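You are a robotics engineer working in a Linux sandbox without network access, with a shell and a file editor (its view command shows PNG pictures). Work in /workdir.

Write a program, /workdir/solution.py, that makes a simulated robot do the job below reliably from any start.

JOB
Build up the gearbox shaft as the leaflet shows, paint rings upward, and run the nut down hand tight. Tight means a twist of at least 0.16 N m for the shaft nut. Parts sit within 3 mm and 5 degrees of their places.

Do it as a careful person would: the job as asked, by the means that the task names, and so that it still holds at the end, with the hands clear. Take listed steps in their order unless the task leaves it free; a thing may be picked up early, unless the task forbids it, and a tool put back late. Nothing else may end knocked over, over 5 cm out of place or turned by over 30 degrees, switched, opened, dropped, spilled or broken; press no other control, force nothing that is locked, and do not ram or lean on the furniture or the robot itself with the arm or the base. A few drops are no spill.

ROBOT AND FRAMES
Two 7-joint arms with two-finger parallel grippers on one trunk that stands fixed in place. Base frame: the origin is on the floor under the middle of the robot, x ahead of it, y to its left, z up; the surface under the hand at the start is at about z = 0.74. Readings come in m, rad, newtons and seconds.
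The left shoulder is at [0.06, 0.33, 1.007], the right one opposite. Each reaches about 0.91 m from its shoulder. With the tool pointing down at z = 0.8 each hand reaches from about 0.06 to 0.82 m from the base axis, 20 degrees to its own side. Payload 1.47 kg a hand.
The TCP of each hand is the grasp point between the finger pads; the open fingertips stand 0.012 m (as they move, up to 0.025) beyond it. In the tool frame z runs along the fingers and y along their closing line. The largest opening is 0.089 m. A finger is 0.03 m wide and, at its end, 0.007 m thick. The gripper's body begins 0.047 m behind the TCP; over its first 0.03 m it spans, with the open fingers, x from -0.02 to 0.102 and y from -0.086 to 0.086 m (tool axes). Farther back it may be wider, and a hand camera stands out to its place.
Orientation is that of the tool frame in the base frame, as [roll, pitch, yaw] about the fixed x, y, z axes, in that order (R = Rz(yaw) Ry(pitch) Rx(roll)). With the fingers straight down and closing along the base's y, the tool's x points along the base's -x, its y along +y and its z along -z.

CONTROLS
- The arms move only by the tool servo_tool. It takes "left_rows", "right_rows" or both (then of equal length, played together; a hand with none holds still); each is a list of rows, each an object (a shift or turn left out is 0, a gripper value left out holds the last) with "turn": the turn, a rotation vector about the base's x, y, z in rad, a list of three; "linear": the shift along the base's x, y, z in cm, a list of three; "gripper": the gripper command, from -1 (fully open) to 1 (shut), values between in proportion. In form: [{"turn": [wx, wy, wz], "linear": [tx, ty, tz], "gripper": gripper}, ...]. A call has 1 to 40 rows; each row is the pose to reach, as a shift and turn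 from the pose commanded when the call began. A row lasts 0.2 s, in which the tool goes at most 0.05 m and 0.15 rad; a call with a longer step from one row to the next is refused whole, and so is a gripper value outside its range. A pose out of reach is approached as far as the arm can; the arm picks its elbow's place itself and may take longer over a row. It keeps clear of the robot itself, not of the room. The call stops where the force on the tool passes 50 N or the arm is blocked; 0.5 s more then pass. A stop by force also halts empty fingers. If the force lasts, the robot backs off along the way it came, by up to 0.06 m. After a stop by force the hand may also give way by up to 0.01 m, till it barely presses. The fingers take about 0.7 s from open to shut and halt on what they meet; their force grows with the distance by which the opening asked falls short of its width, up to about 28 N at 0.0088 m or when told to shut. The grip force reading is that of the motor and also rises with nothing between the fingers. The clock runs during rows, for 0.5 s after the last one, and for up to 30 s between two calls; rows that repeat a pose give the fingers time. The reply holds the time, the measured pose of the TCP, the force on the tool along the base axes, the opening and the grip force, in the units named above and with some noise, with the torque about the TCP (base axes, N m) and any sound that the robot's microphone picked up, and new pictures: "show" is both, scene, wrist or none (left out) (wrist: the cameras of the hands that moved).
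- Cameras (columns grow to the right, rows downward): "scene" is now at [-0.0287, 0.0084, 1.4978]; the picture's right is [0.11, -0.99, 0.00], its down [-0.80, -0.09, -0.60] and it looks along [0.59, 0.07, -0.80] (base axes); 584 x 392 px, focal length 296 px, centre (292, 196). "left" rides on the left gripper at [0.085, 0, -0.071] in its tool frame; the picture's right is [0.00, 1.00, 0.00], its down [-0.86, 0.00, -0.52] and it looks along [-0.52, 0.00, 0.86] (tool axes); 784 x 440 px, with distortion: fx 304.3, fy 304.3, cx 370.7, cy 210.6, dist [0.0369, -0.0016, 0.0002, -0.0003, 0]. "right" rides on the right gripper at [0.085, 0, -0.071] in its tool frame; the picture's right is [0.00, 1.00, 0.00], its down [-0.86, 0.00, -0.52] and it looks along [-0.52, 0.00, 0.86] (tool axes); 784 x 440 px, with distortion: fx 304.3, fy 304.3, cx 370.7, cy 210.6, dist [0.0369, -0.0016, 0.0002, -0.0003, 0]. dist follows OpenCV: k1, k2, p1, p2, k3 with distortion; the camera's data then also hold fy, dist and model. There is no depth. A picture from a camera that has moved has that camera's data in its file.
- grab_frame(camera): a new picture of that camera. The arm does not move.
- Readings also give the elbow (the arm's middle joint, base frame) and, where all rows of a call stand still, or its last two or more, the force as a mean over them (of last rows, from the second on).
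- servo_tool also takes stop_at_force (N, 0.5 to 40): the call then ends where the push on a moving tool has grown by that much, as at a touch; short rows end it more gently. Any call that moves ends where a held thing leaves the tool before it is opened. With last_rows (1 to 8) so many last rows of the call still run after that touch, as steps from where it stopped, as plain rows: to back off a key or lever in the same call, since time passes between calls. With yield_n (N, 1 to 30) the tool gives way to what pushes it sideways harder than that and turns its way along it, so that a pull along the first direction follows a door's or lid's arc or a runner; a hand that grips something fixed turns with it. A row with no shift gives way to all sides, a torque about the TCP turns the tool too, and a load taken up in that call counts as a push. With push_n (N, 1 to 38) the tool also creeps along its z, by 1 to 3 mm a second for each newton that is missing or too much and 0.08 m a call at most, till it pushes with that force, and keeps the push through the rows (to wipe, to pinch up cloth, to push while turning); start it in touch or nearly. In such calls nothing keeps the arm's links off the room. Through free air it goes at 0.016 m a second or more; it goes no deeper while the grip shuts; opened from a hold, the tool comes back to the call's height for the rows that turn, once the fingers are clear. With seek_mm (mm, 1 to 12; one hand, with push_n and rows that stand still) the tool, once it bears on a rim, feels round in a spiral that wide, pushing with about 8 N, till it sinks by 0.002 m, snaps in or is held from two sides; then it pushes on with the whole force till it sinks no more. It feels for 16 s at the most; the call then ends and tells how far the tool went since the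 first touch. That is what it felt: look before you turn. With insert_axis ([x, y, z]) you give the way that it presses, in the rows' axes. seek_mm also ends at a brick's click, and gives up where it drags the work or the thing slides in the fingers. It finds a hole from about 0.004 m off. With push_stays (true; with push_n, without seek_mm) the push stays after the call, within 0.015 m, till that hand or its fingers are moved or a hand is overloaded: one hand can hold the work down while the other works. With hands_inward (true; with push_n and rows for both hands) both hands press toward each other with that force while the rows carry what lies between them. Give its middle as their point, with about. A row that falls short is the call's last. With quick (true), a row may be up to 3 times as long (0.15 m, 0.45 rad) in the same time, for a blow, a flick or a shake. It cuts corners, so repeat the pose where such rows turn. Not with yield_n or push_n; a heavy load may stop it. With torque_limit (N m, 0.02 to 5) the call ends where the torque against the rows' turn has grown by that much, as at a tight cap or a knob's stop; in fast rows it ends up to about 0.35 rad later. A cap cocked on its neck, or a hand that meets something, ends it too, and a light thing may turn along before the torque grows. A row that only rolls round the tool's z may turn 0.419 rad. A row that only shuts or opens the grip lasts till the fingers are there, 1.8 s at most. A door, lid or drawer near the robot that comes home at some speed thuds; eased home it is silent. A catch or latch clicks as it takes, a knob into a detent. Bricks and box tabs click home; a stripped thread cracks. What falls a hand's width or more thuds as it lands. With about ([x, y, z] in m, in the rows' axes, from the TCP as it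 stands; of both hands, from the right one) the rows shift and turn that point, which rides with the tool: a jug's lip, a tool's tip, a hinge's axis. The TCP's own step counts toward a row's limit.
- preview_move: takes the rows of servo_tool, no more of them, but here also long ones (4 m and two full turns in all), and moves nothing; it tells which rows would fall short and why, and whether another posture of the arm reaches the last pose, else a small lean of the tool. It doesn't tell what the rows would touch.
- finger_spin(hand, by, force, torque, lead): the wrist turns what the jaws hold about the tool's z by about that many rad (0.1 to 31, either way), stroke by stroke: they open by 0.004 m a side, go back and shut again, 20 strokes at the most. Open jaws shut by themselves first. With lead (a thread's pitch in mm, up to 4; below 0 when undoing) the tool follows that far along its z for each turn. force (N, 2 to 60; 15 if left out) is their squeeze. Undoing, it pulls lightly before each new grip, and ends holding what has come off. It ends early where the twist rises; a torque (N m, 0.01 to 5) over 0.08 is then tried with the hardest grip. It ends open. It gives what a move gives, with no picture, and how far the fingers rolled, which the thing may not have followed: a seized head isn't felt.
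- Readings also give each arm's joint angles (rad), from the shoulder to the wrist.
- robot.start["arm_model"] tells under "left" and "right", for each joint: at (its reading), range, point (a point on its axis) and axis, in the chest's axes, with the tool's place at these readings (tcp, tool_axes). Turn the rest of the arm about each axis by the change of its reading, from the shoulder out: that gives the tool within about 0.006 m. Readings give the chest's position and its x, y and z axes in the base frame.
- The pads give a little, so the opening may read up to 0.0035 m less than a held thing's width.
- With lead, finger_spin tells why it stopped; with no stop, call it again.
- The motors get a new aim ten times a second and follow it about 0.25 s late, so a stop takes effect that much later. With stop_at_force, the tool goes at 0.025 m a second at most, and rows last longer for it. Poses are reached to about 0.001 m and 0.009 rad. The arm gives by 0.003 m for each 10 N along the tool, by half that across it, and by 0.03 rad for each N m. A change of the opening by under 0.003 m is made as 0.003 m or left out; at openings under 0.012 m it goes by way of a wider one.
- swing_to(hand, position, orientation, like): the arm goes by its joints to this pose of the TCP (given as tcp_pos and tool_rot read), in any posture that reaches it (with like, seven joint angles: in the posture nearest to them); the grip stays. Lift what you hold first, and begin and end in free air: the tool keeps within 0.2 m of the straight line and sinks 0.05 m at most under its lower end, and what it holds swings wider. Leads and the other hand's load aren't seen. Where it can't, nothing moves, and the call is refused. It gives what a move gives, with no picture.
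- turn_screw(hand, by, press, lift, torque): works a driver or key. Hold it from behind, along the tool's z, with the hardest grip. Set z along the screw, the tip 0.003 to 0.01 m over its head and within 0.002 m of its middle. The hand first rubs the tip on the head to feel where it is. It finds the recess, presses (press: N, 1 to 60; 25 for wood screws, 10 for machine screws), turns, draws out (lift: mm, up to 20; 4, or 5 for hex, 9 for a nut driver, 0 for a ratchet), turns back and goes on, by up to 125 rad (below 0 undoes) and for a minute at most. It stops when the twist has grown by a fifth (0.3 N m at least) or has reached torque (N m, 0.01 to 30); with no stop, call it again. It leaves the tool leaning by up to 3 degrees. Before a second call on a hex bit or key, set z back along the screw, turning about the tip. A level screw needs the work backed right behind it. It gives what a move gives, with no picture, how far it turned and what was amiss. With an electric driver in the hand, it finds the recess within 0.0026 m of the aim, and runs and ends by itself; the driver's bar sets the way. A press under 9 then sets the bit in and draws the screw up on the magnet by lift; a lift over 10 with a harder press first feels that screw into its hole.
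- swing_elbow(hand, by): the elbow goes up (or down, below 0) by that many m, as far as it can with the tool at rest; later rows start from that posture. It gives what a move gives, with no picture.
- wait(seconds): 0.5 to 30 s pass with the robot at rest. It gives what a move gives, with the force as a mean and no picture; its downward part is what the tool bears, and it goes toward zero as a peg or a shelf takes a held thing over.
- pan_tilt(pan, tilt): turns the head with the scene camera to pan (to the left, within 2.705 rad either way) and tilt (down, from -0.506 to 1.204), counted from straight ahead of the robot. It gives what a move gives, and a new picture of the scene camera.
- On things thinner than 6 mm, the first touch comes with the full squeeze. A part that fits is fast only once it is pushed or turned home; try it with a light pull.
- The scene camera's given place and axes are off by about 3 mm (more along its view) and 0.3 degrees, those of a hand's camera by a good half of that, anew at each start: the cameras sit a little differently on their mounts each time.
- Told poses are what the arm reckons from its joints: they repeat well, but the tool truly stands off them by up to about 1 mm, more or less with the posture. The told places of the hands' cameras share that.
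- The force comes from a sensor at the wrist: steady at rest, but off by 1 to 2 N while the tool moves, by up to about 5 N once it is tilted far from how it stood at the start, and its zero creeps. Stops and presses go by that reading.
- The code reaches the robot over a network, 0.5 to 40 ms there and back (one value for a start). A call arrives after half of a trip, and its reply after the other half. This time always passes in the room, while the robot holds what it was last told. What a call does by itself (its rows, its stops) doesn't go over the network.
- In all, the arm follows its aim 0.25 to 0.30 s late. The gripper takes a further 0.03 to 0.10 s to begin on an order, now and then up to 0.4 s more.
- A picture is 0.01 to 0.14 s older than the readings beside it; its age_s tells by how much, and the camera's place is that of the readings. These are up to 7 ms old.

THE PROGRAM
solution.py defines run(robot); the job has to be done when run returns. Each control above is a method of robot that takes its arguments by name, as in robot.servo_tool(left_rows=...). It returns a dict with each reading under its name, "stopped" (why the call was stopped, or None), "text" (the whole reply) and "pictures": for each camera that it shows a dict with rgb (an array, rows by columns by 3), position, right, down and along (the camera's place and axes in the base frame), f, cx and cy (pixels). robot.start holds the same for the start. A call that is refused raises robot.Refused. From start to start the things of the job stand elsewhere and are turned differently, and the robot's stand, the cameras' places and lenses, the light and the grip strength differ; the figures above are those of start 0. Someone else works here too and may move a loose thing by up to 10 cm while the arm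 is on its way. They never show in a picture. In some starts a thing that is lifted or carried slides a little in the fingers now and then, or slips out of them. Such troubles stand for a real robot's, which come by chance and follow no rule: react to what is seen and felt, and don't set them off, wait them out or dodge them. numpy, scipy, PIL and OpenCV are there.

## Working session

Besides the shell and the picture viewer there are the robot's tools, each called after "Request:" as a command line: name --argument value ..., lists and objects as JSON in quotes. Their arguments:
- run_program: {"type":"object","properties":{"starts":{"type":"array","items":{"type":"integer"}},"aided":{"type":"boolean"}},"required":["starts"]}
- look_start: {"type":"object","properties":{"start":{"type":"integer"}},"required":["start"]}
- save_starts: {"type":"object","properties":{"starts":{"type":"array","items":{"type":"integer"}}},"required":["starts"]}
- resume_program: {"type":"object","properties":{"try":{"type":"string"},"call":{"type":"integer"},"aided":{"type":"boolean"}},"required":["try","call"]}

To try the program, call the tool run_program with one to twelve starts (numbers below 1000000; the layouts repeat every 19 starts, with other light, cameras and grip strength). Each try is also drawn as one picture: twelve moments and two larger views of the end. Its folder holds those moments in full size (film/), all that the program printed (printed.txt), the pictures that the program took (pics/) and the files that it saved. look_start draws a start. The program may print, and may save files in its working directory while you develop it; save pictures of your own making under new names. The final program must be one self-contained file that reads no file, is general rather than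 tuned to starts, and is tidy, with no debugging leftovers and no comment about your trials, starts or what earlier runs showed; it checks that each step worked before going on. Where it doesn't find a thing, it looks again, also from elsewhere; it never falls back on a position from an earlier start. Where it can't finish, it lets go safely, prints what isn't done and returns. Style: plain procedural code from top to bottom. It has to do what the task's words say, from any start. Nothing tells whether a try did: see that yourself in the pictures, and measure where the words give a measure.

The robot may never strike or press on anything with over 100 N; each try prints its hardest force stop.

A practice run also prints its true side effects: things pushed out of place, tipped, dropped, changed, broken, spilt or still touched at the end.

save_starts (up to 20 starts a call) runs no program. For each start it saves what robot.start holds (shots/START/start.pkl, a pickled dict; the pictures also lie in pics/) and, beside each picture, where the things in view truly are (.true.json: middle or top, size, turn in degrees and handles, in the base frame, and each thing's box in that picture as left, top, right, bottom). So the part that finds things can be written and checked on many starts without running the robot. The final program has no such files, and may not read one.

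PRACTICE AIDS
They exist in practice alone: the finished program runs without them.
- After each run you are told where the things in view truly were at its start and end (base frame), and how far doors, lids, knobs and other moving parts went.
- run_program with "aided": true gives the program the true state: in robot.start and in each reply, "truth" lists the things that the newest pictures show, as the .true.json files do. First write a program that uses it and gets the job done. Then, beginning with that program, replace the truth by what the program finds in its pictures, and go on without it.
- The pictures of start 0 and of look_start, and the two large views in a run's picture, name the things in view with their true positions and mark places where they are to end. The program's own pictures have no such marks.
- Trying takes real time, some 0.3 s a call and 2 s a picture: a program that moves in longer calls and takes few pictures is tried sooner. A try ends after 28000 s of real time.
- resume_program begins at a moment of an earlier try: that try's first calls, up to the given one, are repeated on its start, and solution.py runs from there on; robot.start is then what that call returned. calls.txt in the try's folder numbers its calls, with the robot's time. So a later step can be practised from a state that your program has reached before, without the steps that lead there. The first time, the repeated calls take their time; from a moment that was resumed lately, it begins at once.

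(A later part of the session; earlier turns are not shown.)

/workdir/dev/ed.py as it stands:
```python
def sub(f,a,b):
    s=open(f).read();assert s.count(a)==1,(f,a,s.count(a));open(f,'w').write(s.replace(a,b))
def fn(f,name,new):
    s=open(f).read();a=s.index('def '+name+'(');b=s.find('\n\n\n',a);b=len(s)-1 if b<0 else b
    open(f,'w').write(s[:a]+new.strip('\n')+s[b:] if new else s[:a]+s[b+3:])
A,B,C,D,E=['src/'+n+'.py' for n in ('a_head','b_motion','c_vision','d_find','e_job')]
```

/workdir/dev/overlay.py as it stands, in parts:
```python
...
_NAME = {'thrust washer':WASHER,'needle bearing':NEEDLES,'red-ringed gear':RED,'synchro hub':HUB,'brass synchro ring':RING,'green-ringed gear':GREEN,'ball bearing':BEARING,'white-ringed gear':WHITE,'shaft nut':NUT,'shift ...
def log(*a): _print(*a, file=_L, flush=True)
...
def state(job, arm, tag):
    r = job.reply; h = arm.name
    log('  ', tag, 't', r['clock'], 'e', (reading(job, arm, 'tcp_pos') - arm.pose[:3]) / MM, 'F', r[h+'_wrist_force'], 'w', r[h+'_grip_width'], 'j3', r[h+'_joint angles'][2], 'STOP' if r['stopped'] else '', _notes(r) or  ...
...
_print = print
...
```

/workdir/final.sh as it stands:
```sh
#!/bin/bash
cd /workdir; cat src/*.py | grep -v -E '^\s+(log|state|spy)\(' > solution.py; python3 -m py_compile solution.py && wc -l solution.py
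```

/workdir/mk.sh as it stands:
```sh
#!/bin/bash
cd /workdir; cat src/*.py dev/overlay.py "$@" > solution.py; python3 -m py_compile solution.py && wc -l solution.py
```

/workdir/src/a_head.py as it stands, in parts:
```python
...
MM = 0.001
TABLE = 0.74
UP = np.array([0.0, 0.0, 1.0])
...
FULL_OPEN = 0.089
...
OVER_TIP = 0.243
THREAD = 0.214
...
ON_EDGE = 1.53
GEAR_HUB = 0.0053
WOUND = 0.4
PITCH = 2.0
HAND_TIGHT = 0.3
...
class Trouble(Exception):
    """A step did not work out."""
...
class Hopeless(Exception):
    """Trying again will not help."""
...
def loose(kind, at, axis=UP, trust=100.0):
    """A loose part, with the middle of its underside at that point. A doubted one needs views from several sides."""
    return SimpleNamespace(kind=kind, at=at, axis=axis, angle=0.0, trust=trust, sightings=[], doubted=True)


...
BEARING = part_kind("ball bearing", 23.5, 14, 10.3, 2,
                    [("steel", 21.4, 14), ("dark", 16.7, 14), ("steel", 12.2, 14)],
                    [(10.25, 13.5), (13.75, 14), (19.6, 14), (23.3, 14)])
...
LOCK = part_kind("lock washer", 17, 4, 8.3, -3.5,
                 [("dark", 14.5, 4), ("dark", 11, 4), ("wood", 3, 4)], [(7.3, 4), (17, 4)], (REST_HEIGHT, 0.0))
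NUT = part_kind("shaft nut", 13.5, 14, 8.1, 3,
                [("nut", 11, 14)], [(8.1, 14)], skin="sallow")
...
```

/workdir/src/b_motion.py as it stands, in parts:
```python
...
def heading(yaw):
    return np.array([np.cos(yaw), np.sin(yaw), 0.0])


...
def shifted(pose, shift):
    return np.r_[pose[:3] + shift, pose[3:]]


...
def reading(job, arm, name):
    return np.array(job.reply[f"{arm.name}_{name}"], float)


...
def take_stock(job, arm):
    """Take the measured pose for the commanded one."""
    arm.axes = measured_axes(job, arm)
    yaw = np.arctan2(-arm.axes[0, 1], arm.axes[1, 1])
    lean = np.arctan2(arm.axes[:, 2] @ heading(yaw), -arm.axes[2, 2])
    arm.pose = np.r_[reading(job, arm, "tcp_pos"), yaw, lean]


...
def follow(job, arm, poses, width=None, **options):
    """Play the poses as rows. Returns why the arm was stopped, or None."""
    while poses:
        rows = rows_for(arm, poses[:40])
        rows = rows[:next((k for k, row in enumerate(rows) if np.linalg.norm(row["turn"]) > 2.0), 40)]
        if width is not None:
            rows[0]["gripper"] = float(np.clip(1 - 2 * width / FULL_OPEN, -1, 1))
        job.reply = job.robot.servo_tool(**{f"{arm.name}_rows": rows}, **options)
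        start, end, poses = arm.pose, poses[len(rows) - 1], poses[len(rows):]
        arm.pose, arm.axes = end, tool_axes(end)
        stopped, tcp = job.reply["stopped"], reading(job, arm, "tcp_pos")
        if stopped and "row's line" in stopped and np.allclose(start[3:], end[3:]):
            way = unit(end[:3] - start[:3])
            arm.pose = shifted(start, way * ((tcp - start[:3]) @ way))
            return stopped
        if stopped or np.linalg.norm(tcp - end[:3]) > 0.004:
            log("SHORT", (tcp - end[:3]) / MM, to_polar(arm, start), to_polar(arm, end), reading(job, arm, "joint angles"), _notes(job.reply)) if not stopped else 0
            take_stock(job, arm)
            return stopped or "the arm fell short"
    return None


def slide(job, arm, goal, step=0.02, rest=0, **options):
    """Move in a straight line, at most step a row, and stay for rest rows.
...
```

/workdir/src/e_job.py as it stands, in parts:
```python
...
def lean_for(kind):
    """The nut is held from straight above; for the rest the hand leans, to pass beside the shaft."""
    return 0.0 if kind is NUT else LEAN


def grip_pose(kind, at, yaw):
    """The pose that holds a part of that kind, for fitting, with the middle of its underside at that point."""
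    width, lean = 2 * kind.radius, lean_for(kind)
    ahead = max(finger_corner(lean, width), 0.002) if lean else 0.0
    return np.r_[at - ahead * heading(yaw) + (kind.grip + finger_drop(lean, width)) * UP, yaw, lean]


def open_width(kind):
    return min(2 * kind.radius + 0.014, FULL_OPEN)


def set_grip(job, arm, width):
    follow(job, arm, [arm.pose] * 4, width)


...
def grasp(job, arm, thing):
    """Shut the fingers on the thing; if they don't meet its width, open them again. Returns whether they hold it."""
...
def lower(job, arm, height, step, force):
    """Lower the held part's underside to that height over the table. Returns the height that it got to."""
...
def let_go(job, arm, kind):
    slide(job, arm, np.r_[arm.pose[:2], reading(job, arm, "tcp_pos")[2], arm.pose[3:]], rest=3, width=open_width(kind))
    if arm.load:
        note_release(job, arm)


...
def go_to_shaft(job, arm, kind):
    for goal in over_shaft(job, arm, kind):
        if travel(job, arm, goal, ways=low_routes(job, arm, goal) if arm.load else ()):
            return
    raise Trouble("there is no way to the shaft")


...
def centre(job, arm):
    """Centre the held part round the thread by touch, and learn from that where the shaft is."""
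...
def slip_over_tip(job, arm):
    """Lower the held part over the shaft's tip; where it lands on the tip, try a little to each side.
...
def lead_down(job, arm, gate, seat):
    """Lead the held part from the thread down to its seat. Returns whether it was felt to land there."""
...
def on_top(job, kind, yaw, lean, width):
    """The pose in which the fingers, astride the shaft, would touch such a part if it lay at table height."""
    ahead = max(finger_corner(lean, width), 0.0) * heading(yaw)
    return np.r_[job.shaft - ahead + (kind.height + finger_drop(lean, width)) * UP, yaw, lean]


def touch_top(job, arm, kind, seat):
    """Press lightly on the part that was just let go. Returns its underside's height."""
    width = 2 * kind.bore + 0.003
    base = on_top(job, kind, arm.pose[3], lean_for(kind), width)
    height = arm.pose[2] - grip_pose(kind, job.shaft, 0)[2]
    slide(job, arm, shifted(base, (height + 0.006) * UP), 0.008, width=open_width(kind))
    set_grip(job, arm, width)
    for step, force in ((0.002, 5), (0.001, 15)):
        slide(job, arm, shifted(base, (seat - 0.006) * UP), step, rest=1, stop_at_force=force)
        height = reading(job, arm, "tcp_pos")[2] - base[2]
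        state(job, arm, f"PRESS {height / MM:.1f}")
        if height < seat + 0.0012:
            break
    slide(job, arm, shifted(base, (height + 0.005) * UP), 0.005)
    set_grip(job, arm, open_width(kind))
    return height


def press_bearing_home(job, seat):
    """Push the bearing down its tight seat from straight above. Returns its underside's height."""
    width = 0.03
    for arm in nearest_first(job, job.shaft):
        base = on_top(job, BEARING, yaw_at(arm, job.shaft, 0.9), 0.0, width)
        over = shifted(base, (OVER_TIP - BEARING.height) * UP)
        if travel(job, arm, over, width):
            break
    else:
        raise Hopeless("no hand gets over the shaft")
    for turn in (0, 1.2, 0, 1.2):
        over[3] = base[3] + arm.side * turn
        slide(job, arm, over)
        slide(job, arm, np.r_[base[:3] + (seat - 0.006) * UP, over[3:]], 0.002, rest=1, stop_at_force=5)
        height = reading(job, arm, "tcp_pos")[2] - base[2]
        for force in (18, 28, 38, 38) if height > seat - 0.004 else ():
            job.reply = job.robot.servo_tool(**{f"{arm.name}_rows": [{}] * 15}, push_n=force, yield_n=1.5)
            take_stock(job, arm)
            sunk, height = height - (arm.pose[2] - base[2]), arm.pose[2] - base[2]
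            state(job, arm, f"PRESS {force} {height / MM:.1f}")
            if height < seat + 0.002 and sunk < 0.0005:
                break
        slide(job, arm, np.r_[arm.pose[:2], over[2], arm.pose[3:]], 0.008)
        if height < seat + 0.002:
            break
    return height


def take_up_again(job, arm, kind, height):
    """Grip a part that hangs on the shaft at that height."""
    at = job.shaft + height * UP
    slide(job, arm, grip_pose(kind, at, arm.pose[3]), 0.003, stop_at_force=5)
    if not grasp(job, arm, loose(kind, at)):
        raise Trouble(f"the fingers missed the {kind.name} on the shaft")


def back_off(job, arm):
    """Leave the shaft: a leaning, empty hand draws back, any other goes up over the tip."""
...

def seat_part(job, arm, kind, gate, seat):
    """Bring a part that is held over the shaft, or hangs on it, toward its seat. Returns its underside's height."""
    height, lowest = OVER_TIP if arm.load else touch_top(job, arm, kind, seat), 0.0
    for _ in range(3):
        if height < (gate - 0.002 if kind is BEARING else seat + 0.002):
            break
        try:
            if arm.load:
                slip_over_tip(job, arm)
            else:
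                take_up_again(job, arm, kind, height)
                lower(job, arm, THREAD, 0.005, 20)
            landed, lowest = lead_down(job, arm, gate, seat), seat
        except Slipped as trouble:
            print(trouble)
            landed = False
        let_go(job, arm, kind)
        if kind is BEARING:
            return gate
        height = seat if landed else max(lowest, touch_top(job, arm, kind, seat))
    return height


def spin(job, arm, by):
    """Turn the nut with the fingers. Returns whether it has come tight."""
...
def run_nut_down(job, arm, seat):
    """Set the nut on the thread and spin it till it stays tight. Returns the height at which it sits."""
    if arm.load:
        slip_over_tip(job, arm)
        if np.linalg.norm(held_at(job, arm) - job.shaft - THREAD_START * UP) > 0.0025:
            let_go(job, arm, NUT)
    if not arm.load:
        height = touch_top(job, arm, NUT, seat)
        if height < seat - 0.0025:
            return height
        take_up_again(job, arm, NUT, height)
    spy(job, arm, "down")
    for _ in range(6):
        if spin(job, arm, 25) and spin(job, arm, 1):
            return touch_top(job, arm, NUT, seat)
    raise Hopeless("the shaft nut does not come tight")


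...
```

```bash
cd /workdir && cat > /tmp/e7.py <<'EOF'
exec(open('dev/ed.py').read())
sub(B,'''        if stopped or np.linalg.norm(tcp - end[:3]) > 0.004:
''','''        if stopped or np.linalg.norm(tcp - end[:3]) > (0.012 if "stop_at_force" in options else 0.004):
''')
sub(A,'GEAR_HUB = 0.0053\n','GEAR_HUB = 0.0053\nWIDE_BORE = 0.02\n')
fn(E,'touch_top','''
def touch_top(job, arm, kind, seat, width):
    """Press lightly on a part on the shaft, with the fingers that far apart. Returns its underside's height."""
    base = on_top(job, kind, arm.pose[3], lean_for(kind), width)
    height = arm.pose[2] - grip_pose(kind, job.shaft, 0)[2]
    slide(job, arm, shifted(base, (height + 0.006) * UP), 0.008, width=open_width(kind))
    set_grip(job, arm, width)
    for step, force in ((0.002, 5), (0.001, 15)):
        slide(job, arm, shifted(base, (seat - 0.006) * UP), step, rest=1, stop_at_force=force)
        height = reading(job, arm, "tcp_pos")[2] - base[2]
        state(job, arm, f"PRESS {height / MM:.1f}")
        if height < seat + 0.0012 or width < 2 * kind.bore:
            break
    slide(job, arm, shifted(base, (max(height, seat) + 0.005) * UP), 0.005)
    set_grip(job, arm, open_width(kind))
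    return height


def felt_height(job, arm, kind, seat):
    """How high a part that was let go sits on the shaft. A wide ring that hangs askew is met only near the shaft."""
    height = touch_top(job, arm, kind, seat, 0.035) if kind.bore > WIDE_BORE else seat
    return height if height > seat + 0.002 else touch_top(job, arm, kind, seat, 2 * kind.bore + 0.003)
''')
s=open(E).read();a=s.index('    for turn in (0, 1.2, 0, 1.2):');b=s.index('def take_up_again')
open(E,'w').write(s[:a]+'''    for turn in (0, 1.2, 0, 1.2, 0):
        over[3] = base[3] + arm.side * turn
        slide(job, arm, over, rest=3, width=width)
        slide(job, arm, np.r_[base[:3] + (seat - 0.006) * UP, over[3:]], 0.002, rest=1, stop_at_force=5)
        height = reading(job, arm, "tcp_pos")[2] - base[2]
        state(job, arm, f"PRESS 05 {height / MM:.1f}")
        for force in (18, 28, 38, 38):
            if reading(job, arm, "tcp_pos")[2] - base[2] > seat + 0.0012:
                job.reply = job.robot.servo_tool(**{f"{arm.name}_rows": [{}] * 15}, push_n=force, yield_n=1.5)
                take_stock(job, arm)
                state(job, arm, f"PRESS {force} {(arm.pose[2] - base[2]) / MM:.1f}")
        slide(job, arm, np.r_[arm.pose[:2], over[2], arm.pose[3:]], 0.008)
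        if height < seat + 0.002:
            break
    return height


'''+s[b:])
fn(E,'take_up_again','''
def take_up_again(job, arm, kind, height):
    """Grip a part that hangs on the shaft at that height."""
    at, width = job.shaft + height * UP, FULL_OPEN if kind.bore > WIDE_BORE else open_width(kind)
    set_grip(job, arm, width)
    slide(job, arm, grip_pose(kind, at, arm.pose[3]), 0.003, stop_at_force=5)
    if not grasp(job, arm, loose(kind, at)):
        raise Trouble(f"the fingers missed the {kind.name} on the shaft")
''')
fn(E,'seat_part','''
def seat_part(job, arm, kind, gate, seat):
    """Bring a part that is held over the shaft, or hangs on it, toward its seat. Returns its underside's height."""
    height, lowest = OVER_TIP if arm.load else felt_height(job, arm, kind, seat), 0.0
    for _ in range(4):
        if height < (gate - 0.002 if kind is BEARING else seat + 0.002):
            break
        landed = False
        try:
            if arm.load:
                slip_over_tip(job, arm)
                landed, lowest = lead_down(job, arm, gate, seat), seat
            else:
                take_up_again(job, arm, kind, max(height - 0.012, seat + 0.0035) if kind.bore > WIDE_BORE else height)
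                lower(job, arm, THREAD, 0.005, 20)
                lead_down(job, arm, gate, seat)
        except Slipped as trouble:
            print(trouble)
        let_go(job, arm, kind)
        if kind is BEARING:
            return gate
        height = seat if landed else max(lowest, felt_height(job, arm, kind, seat))
    return height
''')
s=open(E).read().replace('touch_top(job, arm, NUT, seat)','felt_height(job, arm, NUT, seat)');open(E,'w').write(s)
EOF
python3 /tmp/e7.py; cat > dev/x8.py <<'EOF'
# practice: lets parts fall while they are round the shaft
_RNG = np.random.default_rng(int(time.time()))
REPS, LAST = (8, 1), 0
def where(job, arm, kind, seat):
    for cam in (arm.name, 'scene'):
        r = job.robot.grab_frame(camera=cam)
        T = [t for t in r.get('truth') or [] if _NAME.get(t['name']) is kind and np.linalg.norm(t['centre'][:2] - job.shaft[:2]) < .04 and t['centre'][2] > TABLE + seat]
        if T:
            e = (np.array(T[0]['centre']) - job.shaft - (seat + kind.height / 2) * UP) / MM
            return f"a{e @ heading(arm.pose[3]):.0f} s{e @ heading(arm.pose[3] + np.pi / 2):.0f} z{e[2]:.0f} t{T[0]['tilt']}"
    return '?'
def spy(*a): pass
_seat = seat_part
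def seat_part(job, arm, kind, gate, seat):
    if not arm.load or kind is LOCK: return _seat(job, arm, kind, gate, seat)
    h = None
    for rep in range(REPS[kind.bore < WIDE_BORE]):
        try:
            if arm.load: slip_over_tip(job, arm); centre(job, arm)
            else:
                take_up_again(job, arm, kind, seat + 0.0035 * (gate - seat < .005)); lower(job, arm, THREAD, .005, 20)
            slide(job, arm, shifted(arm.pose, (kind.bore - .0085) * _RNG.uniform(0, 1) * heading(_RNG.uniform(0, 7)) + _RNG.uniform(0, .012) * UP), .004)
        except Slipped: pass
        let_go(job, arm, kind)
        log('DROP', kind.name, seat / MM, where(job, arm, kind, seat), 'call', job.robot.n)
        for _ in range(3):
            try: h = _seat(job, arm, kind, gate, seat); break
            except Trouble as t:
                log('TROUBLE', t, where(job, arm, kind, seat)); back_off(job, arm); go_to_shaft(job, arm, kind); h = 1
        log('RESULT', round((h - seat) / MM, 1), where(job, arm, kind, seat))
        if abs(h - seat) > .0025: break
    return h or _seat(job, arm, kind, gate, seat)
_do1 = do_step
def do_step(job, *a):
    if len(job.todo) <= LAST: raise Hopeless('cut')
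    _do1(job, *a)
def print(*a):
    log('PRINT', *a)
    if 'fitted' in str(a[0]) or 'built' in str(a[0]): _print(str(a[0])[:70])
EOF
./final.sh; python3 dev/lint.py; ./mk.sh dev/x8.py; python3 dev/lint.py
```

```text
1568 solution.py
unused globals set() long []
1689 solution.py
unused spy {'a'}
unused seat_part {'rep'}
unused globals {'_load'} long 
```

Request:
run_program --starts '[11,15,5]' --aided true

```text
start 11: the program ran to its end; ended at 1095 s after 596 calls; force stops 0; side effects: none; picture: runs/039_start11/film.png
truly, at the start (base frame, m): thrust washer middle [0.394, 0.169, 0.754], turned -88.0 degrees; needle bearing middle [0.685, -0.061, 0.754], turned -133.0 degrees; red-ringed gear middle [0.4, 0.412, 0.754], turned 52.0 degrees; brass synchro ring middle [0.343, -0.24, 0.744], turned 90.0 degrees; synchro hub middle [0.672, 0.053, 0.746], turned -95.0 degrees; shift sleeve middle [0.698, -0.399, 0.752], turned 155.0 degrees; brass synchro ring middle [0.556, 0.452, 0.744], turned 99.0 degrees; needle bearing middle [0.577, 0.356, 0.754], turned 159.0 degrees; yellow-ringed gear middle [0.471, -0.378, 0.754], turned -77.0 degrees; thrust washer middle [0.44, -0.17, 0.754], turned -109.0 degrees; green-ringed gear middle [0.567, 0.244, 0.749], turned -5.0 degrees; spacer tube middle [0.371, -0.408, 0.748], turned -159.0 degrees; blue-ringed gear middle [0.553, -0.201, 0.749], turned 168.0 degrees; ball bearing middle [0.468, 0.276, 0.747], turned 39.0 degrees; white-ringed gear middle [0.421, -0.053, 0.749], turned -180.0 degrees; dark lock washer middle [0.467, -0.255, 0.754], turned -78.0 degrees
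truly, at the end (base frame, m): needle bearing middle [0.685, -0.061, 0.754], turned -133.0 degrees; red-ringed gear middle [0.536, 0.001, 0.804], turned 13.0 degrees; brass synchro ring middle [0.343, -0.24, 0.744], turned 90.0 degrees; synchro hub middle [0.672, 0.053, 0.746], turned -95.0 degrees; shift sleeve middle [0.698, -0.399, 0.752], turned 155.0 degrees; brass synchro ring middle [0.527, -0.004, 0.819], turned 30.0 degrees; yellow-ringed gear middle [0.429, -0.452, 0.754], turned -78.0 degrees; thrust washer middle [0.44, -0.17, 0.754], turned -109.0 degrees; green-ringed gear middle [0.567, 0.244, 0.749], turned -5.0 degrees; spacer tube middle [0.371, -0.408, 0.748], turned -159.0 degrees; blue-ringed gear middle [0.553, -0.201, 0.749], turned 168.0 degrees; ball bearing middle [0.468, 0.276, 0.747], turned 39.0 degrees; white-ringed gear middle [0.421, -0.053, 0.749], turned -180.0 degrees; dark lock washer middle [0.467, -0.255, 0.754], turned -78.0 degrees; shaft nut middle [0.358, 0.097, 0.747], turned 122.0 degrees
the synchro ring is nowhere within reach; not fitted: synchro ring, sy

start 15: the program ran to its end; ended at 1023 s after 560 calls; force stops 0; side effects: none; picture: runs/039_start15/film.png
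truly, at the start (base frame, m): thrust washer middle [0.361, 0.151, 0.754], turned -89.0 degrees; needle bearing middle [0.588, -0.099, 0.754], turned -99.0 degrees; red-ringed gear middle [0.522, 0.474, 0.754], turned -14.0 degrees; brass synchro ring middle [0.369, -0.385, 0.744], turned 54.0 degrees; synchro hub middle [0.345, 0.234, 0.746], turned -66.0 degrees; shift sleeve middle [0.324, -0.057, 0.752], turned 165.0 degrees; brass synchro ring middle [0.412, 0.495, 0.744], turned 30.0 degrees; needle bearing middle [0.517, 0.191, 0.754], turned -59.0 degrees; yellow-ringed gear middle [0.461, -0.249, 0.754], turned -81.0 degrees; thrust washer middle [0.303, -0.152, 0.754], turned -76.0 degrees; green-ringed gear middle [0.544, 0.328, 0.749], turned -132.0 degrees; spacer tube middle [0.559, -0.158, 0.748], turned 66.0 degrees; blue-ringed gear middle [0.616, -0.008, 0.749], turned 160.0 degrees; ball bearing middle [0.357, 0.347, 0.747], turned -117.0 degrees; white-ringed gear middle [0.336, 0.067, 0.749], turned -137.0 degrees; dark lock washer middle [0.37, -0.291, 0.754], turned -75.0 degrees
truly, at the end (base frame, m): thrust washer middle [0.361, 0.151, 0.754], turned -89.0 degrees; red-ringed gear middle [0.485, 0.0, 0.804], turned -97.0 degrees; brass synchro ring middle [0.369, -0.385, 0.744], turned 54.0 degrees; synchro hub middle [0.345, 0.234, 0.746], turned -66.0 degrees; shift sleeve middle [0.324, -0.057, 0.752], turned 165.0 degrees; brass synchro ring middle [0.485, 0.0, 0.814], turned -29.0 degrees; needle bearing middle [0.517, 0.191, 0.754], turned -59.0 degrees; yellow-ringed gear middle [0.461, -0.249, 0.754], turned -81.0 degrees; green-ringed gear middle [0.544, 0.328, 0.749], turned -132.0 degrees; spacer tube middle [0.559, -0.158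, 0.748], turned 66.0 degrees; blue-ringed gear middle [0.616, -0.008, 0.749], turned 160.0 degrees; ball bearing middle [0.357, 0.347, 0.747], turned -117.0 degrees; white-ringed gear middle [0.336, 0.067, 0.749], turned -137.0 degrees; dark lock washer middle [0.37, -0.291, 0.754], turned -75.0 degrees; shaft nut middle [0.292, -0.221, 0.747], turned 85.0 degrees
the synchro ring is nowhere within reach; not fitted: synchro ring, sy

start 5: the program ran to its end; ended at 2432 s after 1105 calls; force stops 0; side effects: gb hub was dropped, not set down; gb second was dropped, not set down; gb sleeve was dropped, not set down; gb first was dropped, not set down; picture: runs/039_start5/film.png
truly, at the start (base frame, m): thrust washer middle [0.49, 0.036, 0.754], turned -83.0 degrees; needle bearing middle [0.531, -0.128, 0.754], turned 31.0 degrees; red-ringed gear middle [0.719, 0.116, 0.754], turned -178.0 degrees; brass synchro ring middle [0.553, -0.495, 0.744], turned 105.0 degrees; synchro hub middle [0.604, 0.209, 0.746], turned 9.0 degrees; shift sleeve middle [0.66, -0.463, 0.752], turned 9.0 degrees; brass synchro ring middle [0.512, 0.171, 0.744], turned -43.0 degrees; needle bearing middle [0.791, -0.061, 0.754], turned -155.0 degrees; yellow-ringed gear middle [0.687, -0.223, 0.754], turned 108.0 degrees; thrust washer middle [0.578, -0.252, 0.754], turned -93.0 degrees; green-ringed gear middle [0.63, 0.409, 0.749], turned 46.0 degrees; spacer tube middle [0.465, -0.272, 0.748], turned 167.0 degrees; blue-ringed gear middle [0.759, 0.028, 0.749], turned -88.0 degrees; ball bearing middle [0.48, 0.337, 0.747], turned 131.0 degrees; white-ringed gear middle [0.532, -0.053, 0.749], turned 74.0 degrees; dark lock washer middle [0.583, -0.329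, 0.754], turned -83.0 degrees
truly, at the end (base frame, m): red-ringed gear middle [0.636, -0.1, 0.804], turned 145.0 degrees; shift sleeve middle [0.635, -0.1, 0.822], turned 33.0 degrees; yellow-ringed gear middle [0.635, -0.1, 0.844], turned 62.0 degrees; green-ringed gear middle [0.635, -0.1, 0.871], turned -11.0 degrees; spacer tube middle [0.636, -0.099, 0.889], turned -180.0 degrees; blue-ringed gear middle [0.635, -0.099, 0.906], turned -113.0 degrees; ball bearing middle [0.635, -0.1, 0.923], turned 87.0 degrees; white-ringed gear middle [0.635, -0.099, 0.939], turned 74.0 degrees; shaft nut middle [0.635, -0.1, 0.961], turned 34.0 degrees
the shaft is built up and its nut is tight
```

```bash
cd /workdir && cat > dev/d.py <<'EOF'
import sys,re,glob
for f in sorted(glob.glob(f'runs/{sys.argv[1]}*/log.txt')):
    print(f);out=None
    for l in open(f):
        l=l.strip()
        if l.startswith('DROP'): out=[re.sub(r'DROP \w+ | call|\.0','',l)]
        elif out is not None:
            m=re.match(r'(PRESS|gripped|lower \d+:) ?([\d.]*) ?t .* w ([\d.]+)',l)
            if m and m[1]=='PRESS': out.append(f'P{float(m[2]):.0f}')
            elif m and m[1]=='gripped': out.append(f'g{float(m[3])*1000:.1f}')
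            elif l.startswith(('TROUBLE','SLIP')): out.append(l[:20]+l[-18:])
            elif l.startswith('RESULT'): print(' ',*out,'=>',l[7:]);out=None
EOF
python3 dev/d.py 039
```

```text
runs/039_start11/log.txt
  washer 46 a2 s-0 z68 t22 87 P45 => -0.7 a1 s-1 z0 t0
  bearing 50 a-0 s-0 z0 t0 123 P48 => -2.2 a1 s1 z0 t0
  gear 50 a2 s1 z0 t0 156 P49 => -0.8 a2 s1 z0 t0
  ring 70 a0 s-3 z5 t13 189 P69 P66 => -4.2 a-1 s-8 z5 t18
runs/039_start15/log.txt
  washer 46 a0 s0 z0 t0 81 P46 => -0.1 a0 s0 z0 t0
  bearing 50 a1 s0 z0 t0 114 P48 => -1.8 a1 s0 z0 t0
  gear 50 a0 s-1 z0 t0 150 P49 => -0.8 a0 s-1 z0 t0
  ring 70 a4 s-8 z5 t15 221 P69 P64 => -5.6 a2 s-9 z5 t15
runs/039_start5/log.txt
  washer 46 a0 s-0 z0 t0 88 P46 => -0.3 a1 s-0 z0 t0
  bearing 50 a0 s-0 z0 t0 121 P50 => -0.5 a0 s-0 z0 t0
  gear 50 a1 s-1 z0 t0 157 P49 => -1.2 a1 s-1 z0 t0
  ring 70 a2 s-1 z-0 t0 281 P69 P67 => -2.9 a1 s-1 z-0 t0
  hub 78 a2 s0 z-0 t0 408 P77 => -0.8 a2 s0 z-0 t0
  sleeve 70 a-0 s0 z-0 t0 443 P65 P69 => -1.0 a-0 s0 z-0 t0
  sleeve 70 a1 s-1 z-0 t0 463 P65 P69 => -0.9 a1 s-1 z-0 t0
  sleeve 70 a2 s-1 z-0 t0 482 P65 P69 => -0.9 a2 s-1 z-0 t0
  sleeve 70 a2 s1 z-0 t0 500 P65 P69 => -1.2 a2 s1 z-0 t0
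  sleeve 70 a2 s1 z-0 t0 520 P65 P69 => -0.9 a2 s1 z-0 t0
  sleeve 70 a8 s1 z12 t24 539 P65 P69 => -1.0 a-0 s1 z-0 t0
  sleeve 70 a1 s-2 z-0 t0 558 P65 P68 => -1.6 a1 s-2 z-0 t0
  sleeve 70 a2 s0 z-0 t0 577 P65 P69 => -1.1 a2 s0 z-0 t0
  ring 90 a-1 s2 z2 t5 616 P89 P87 => -2.6 a1 s1 z-0 t0
  bearing 90 a1 s1 z-0 t0 770 P89 => -0.7 a1 s1 z-0 t0
  gear 90 a1 s-1 z-0 t0 804 P89 => -0.6 a1 s-1 z-0 t0
  washer 118 a1 s1 z-0 t0 844 P117 => -0.6 a1 s1 z-0 t0
  gear 122 a1 s0 z-1 t0 878 P121 => -0.9 a1 s0 z-1 t0
  tube 141 a2 s0 z0 t0 916 P140 => -0.7 a2 s0 z0 t0
  gear 157 a1 s0 z-0 t0 951 P156 => -1.0 a1 s0 z-0 t0
  bearing 176 a1 s2 z29 t9 983 P204 P200 => 23.6 a2 s0 z24 t14
  gear 190 a1 s1 z-1 t0 1029 P189 => -0.7 a1 s1 z-1 t0
```

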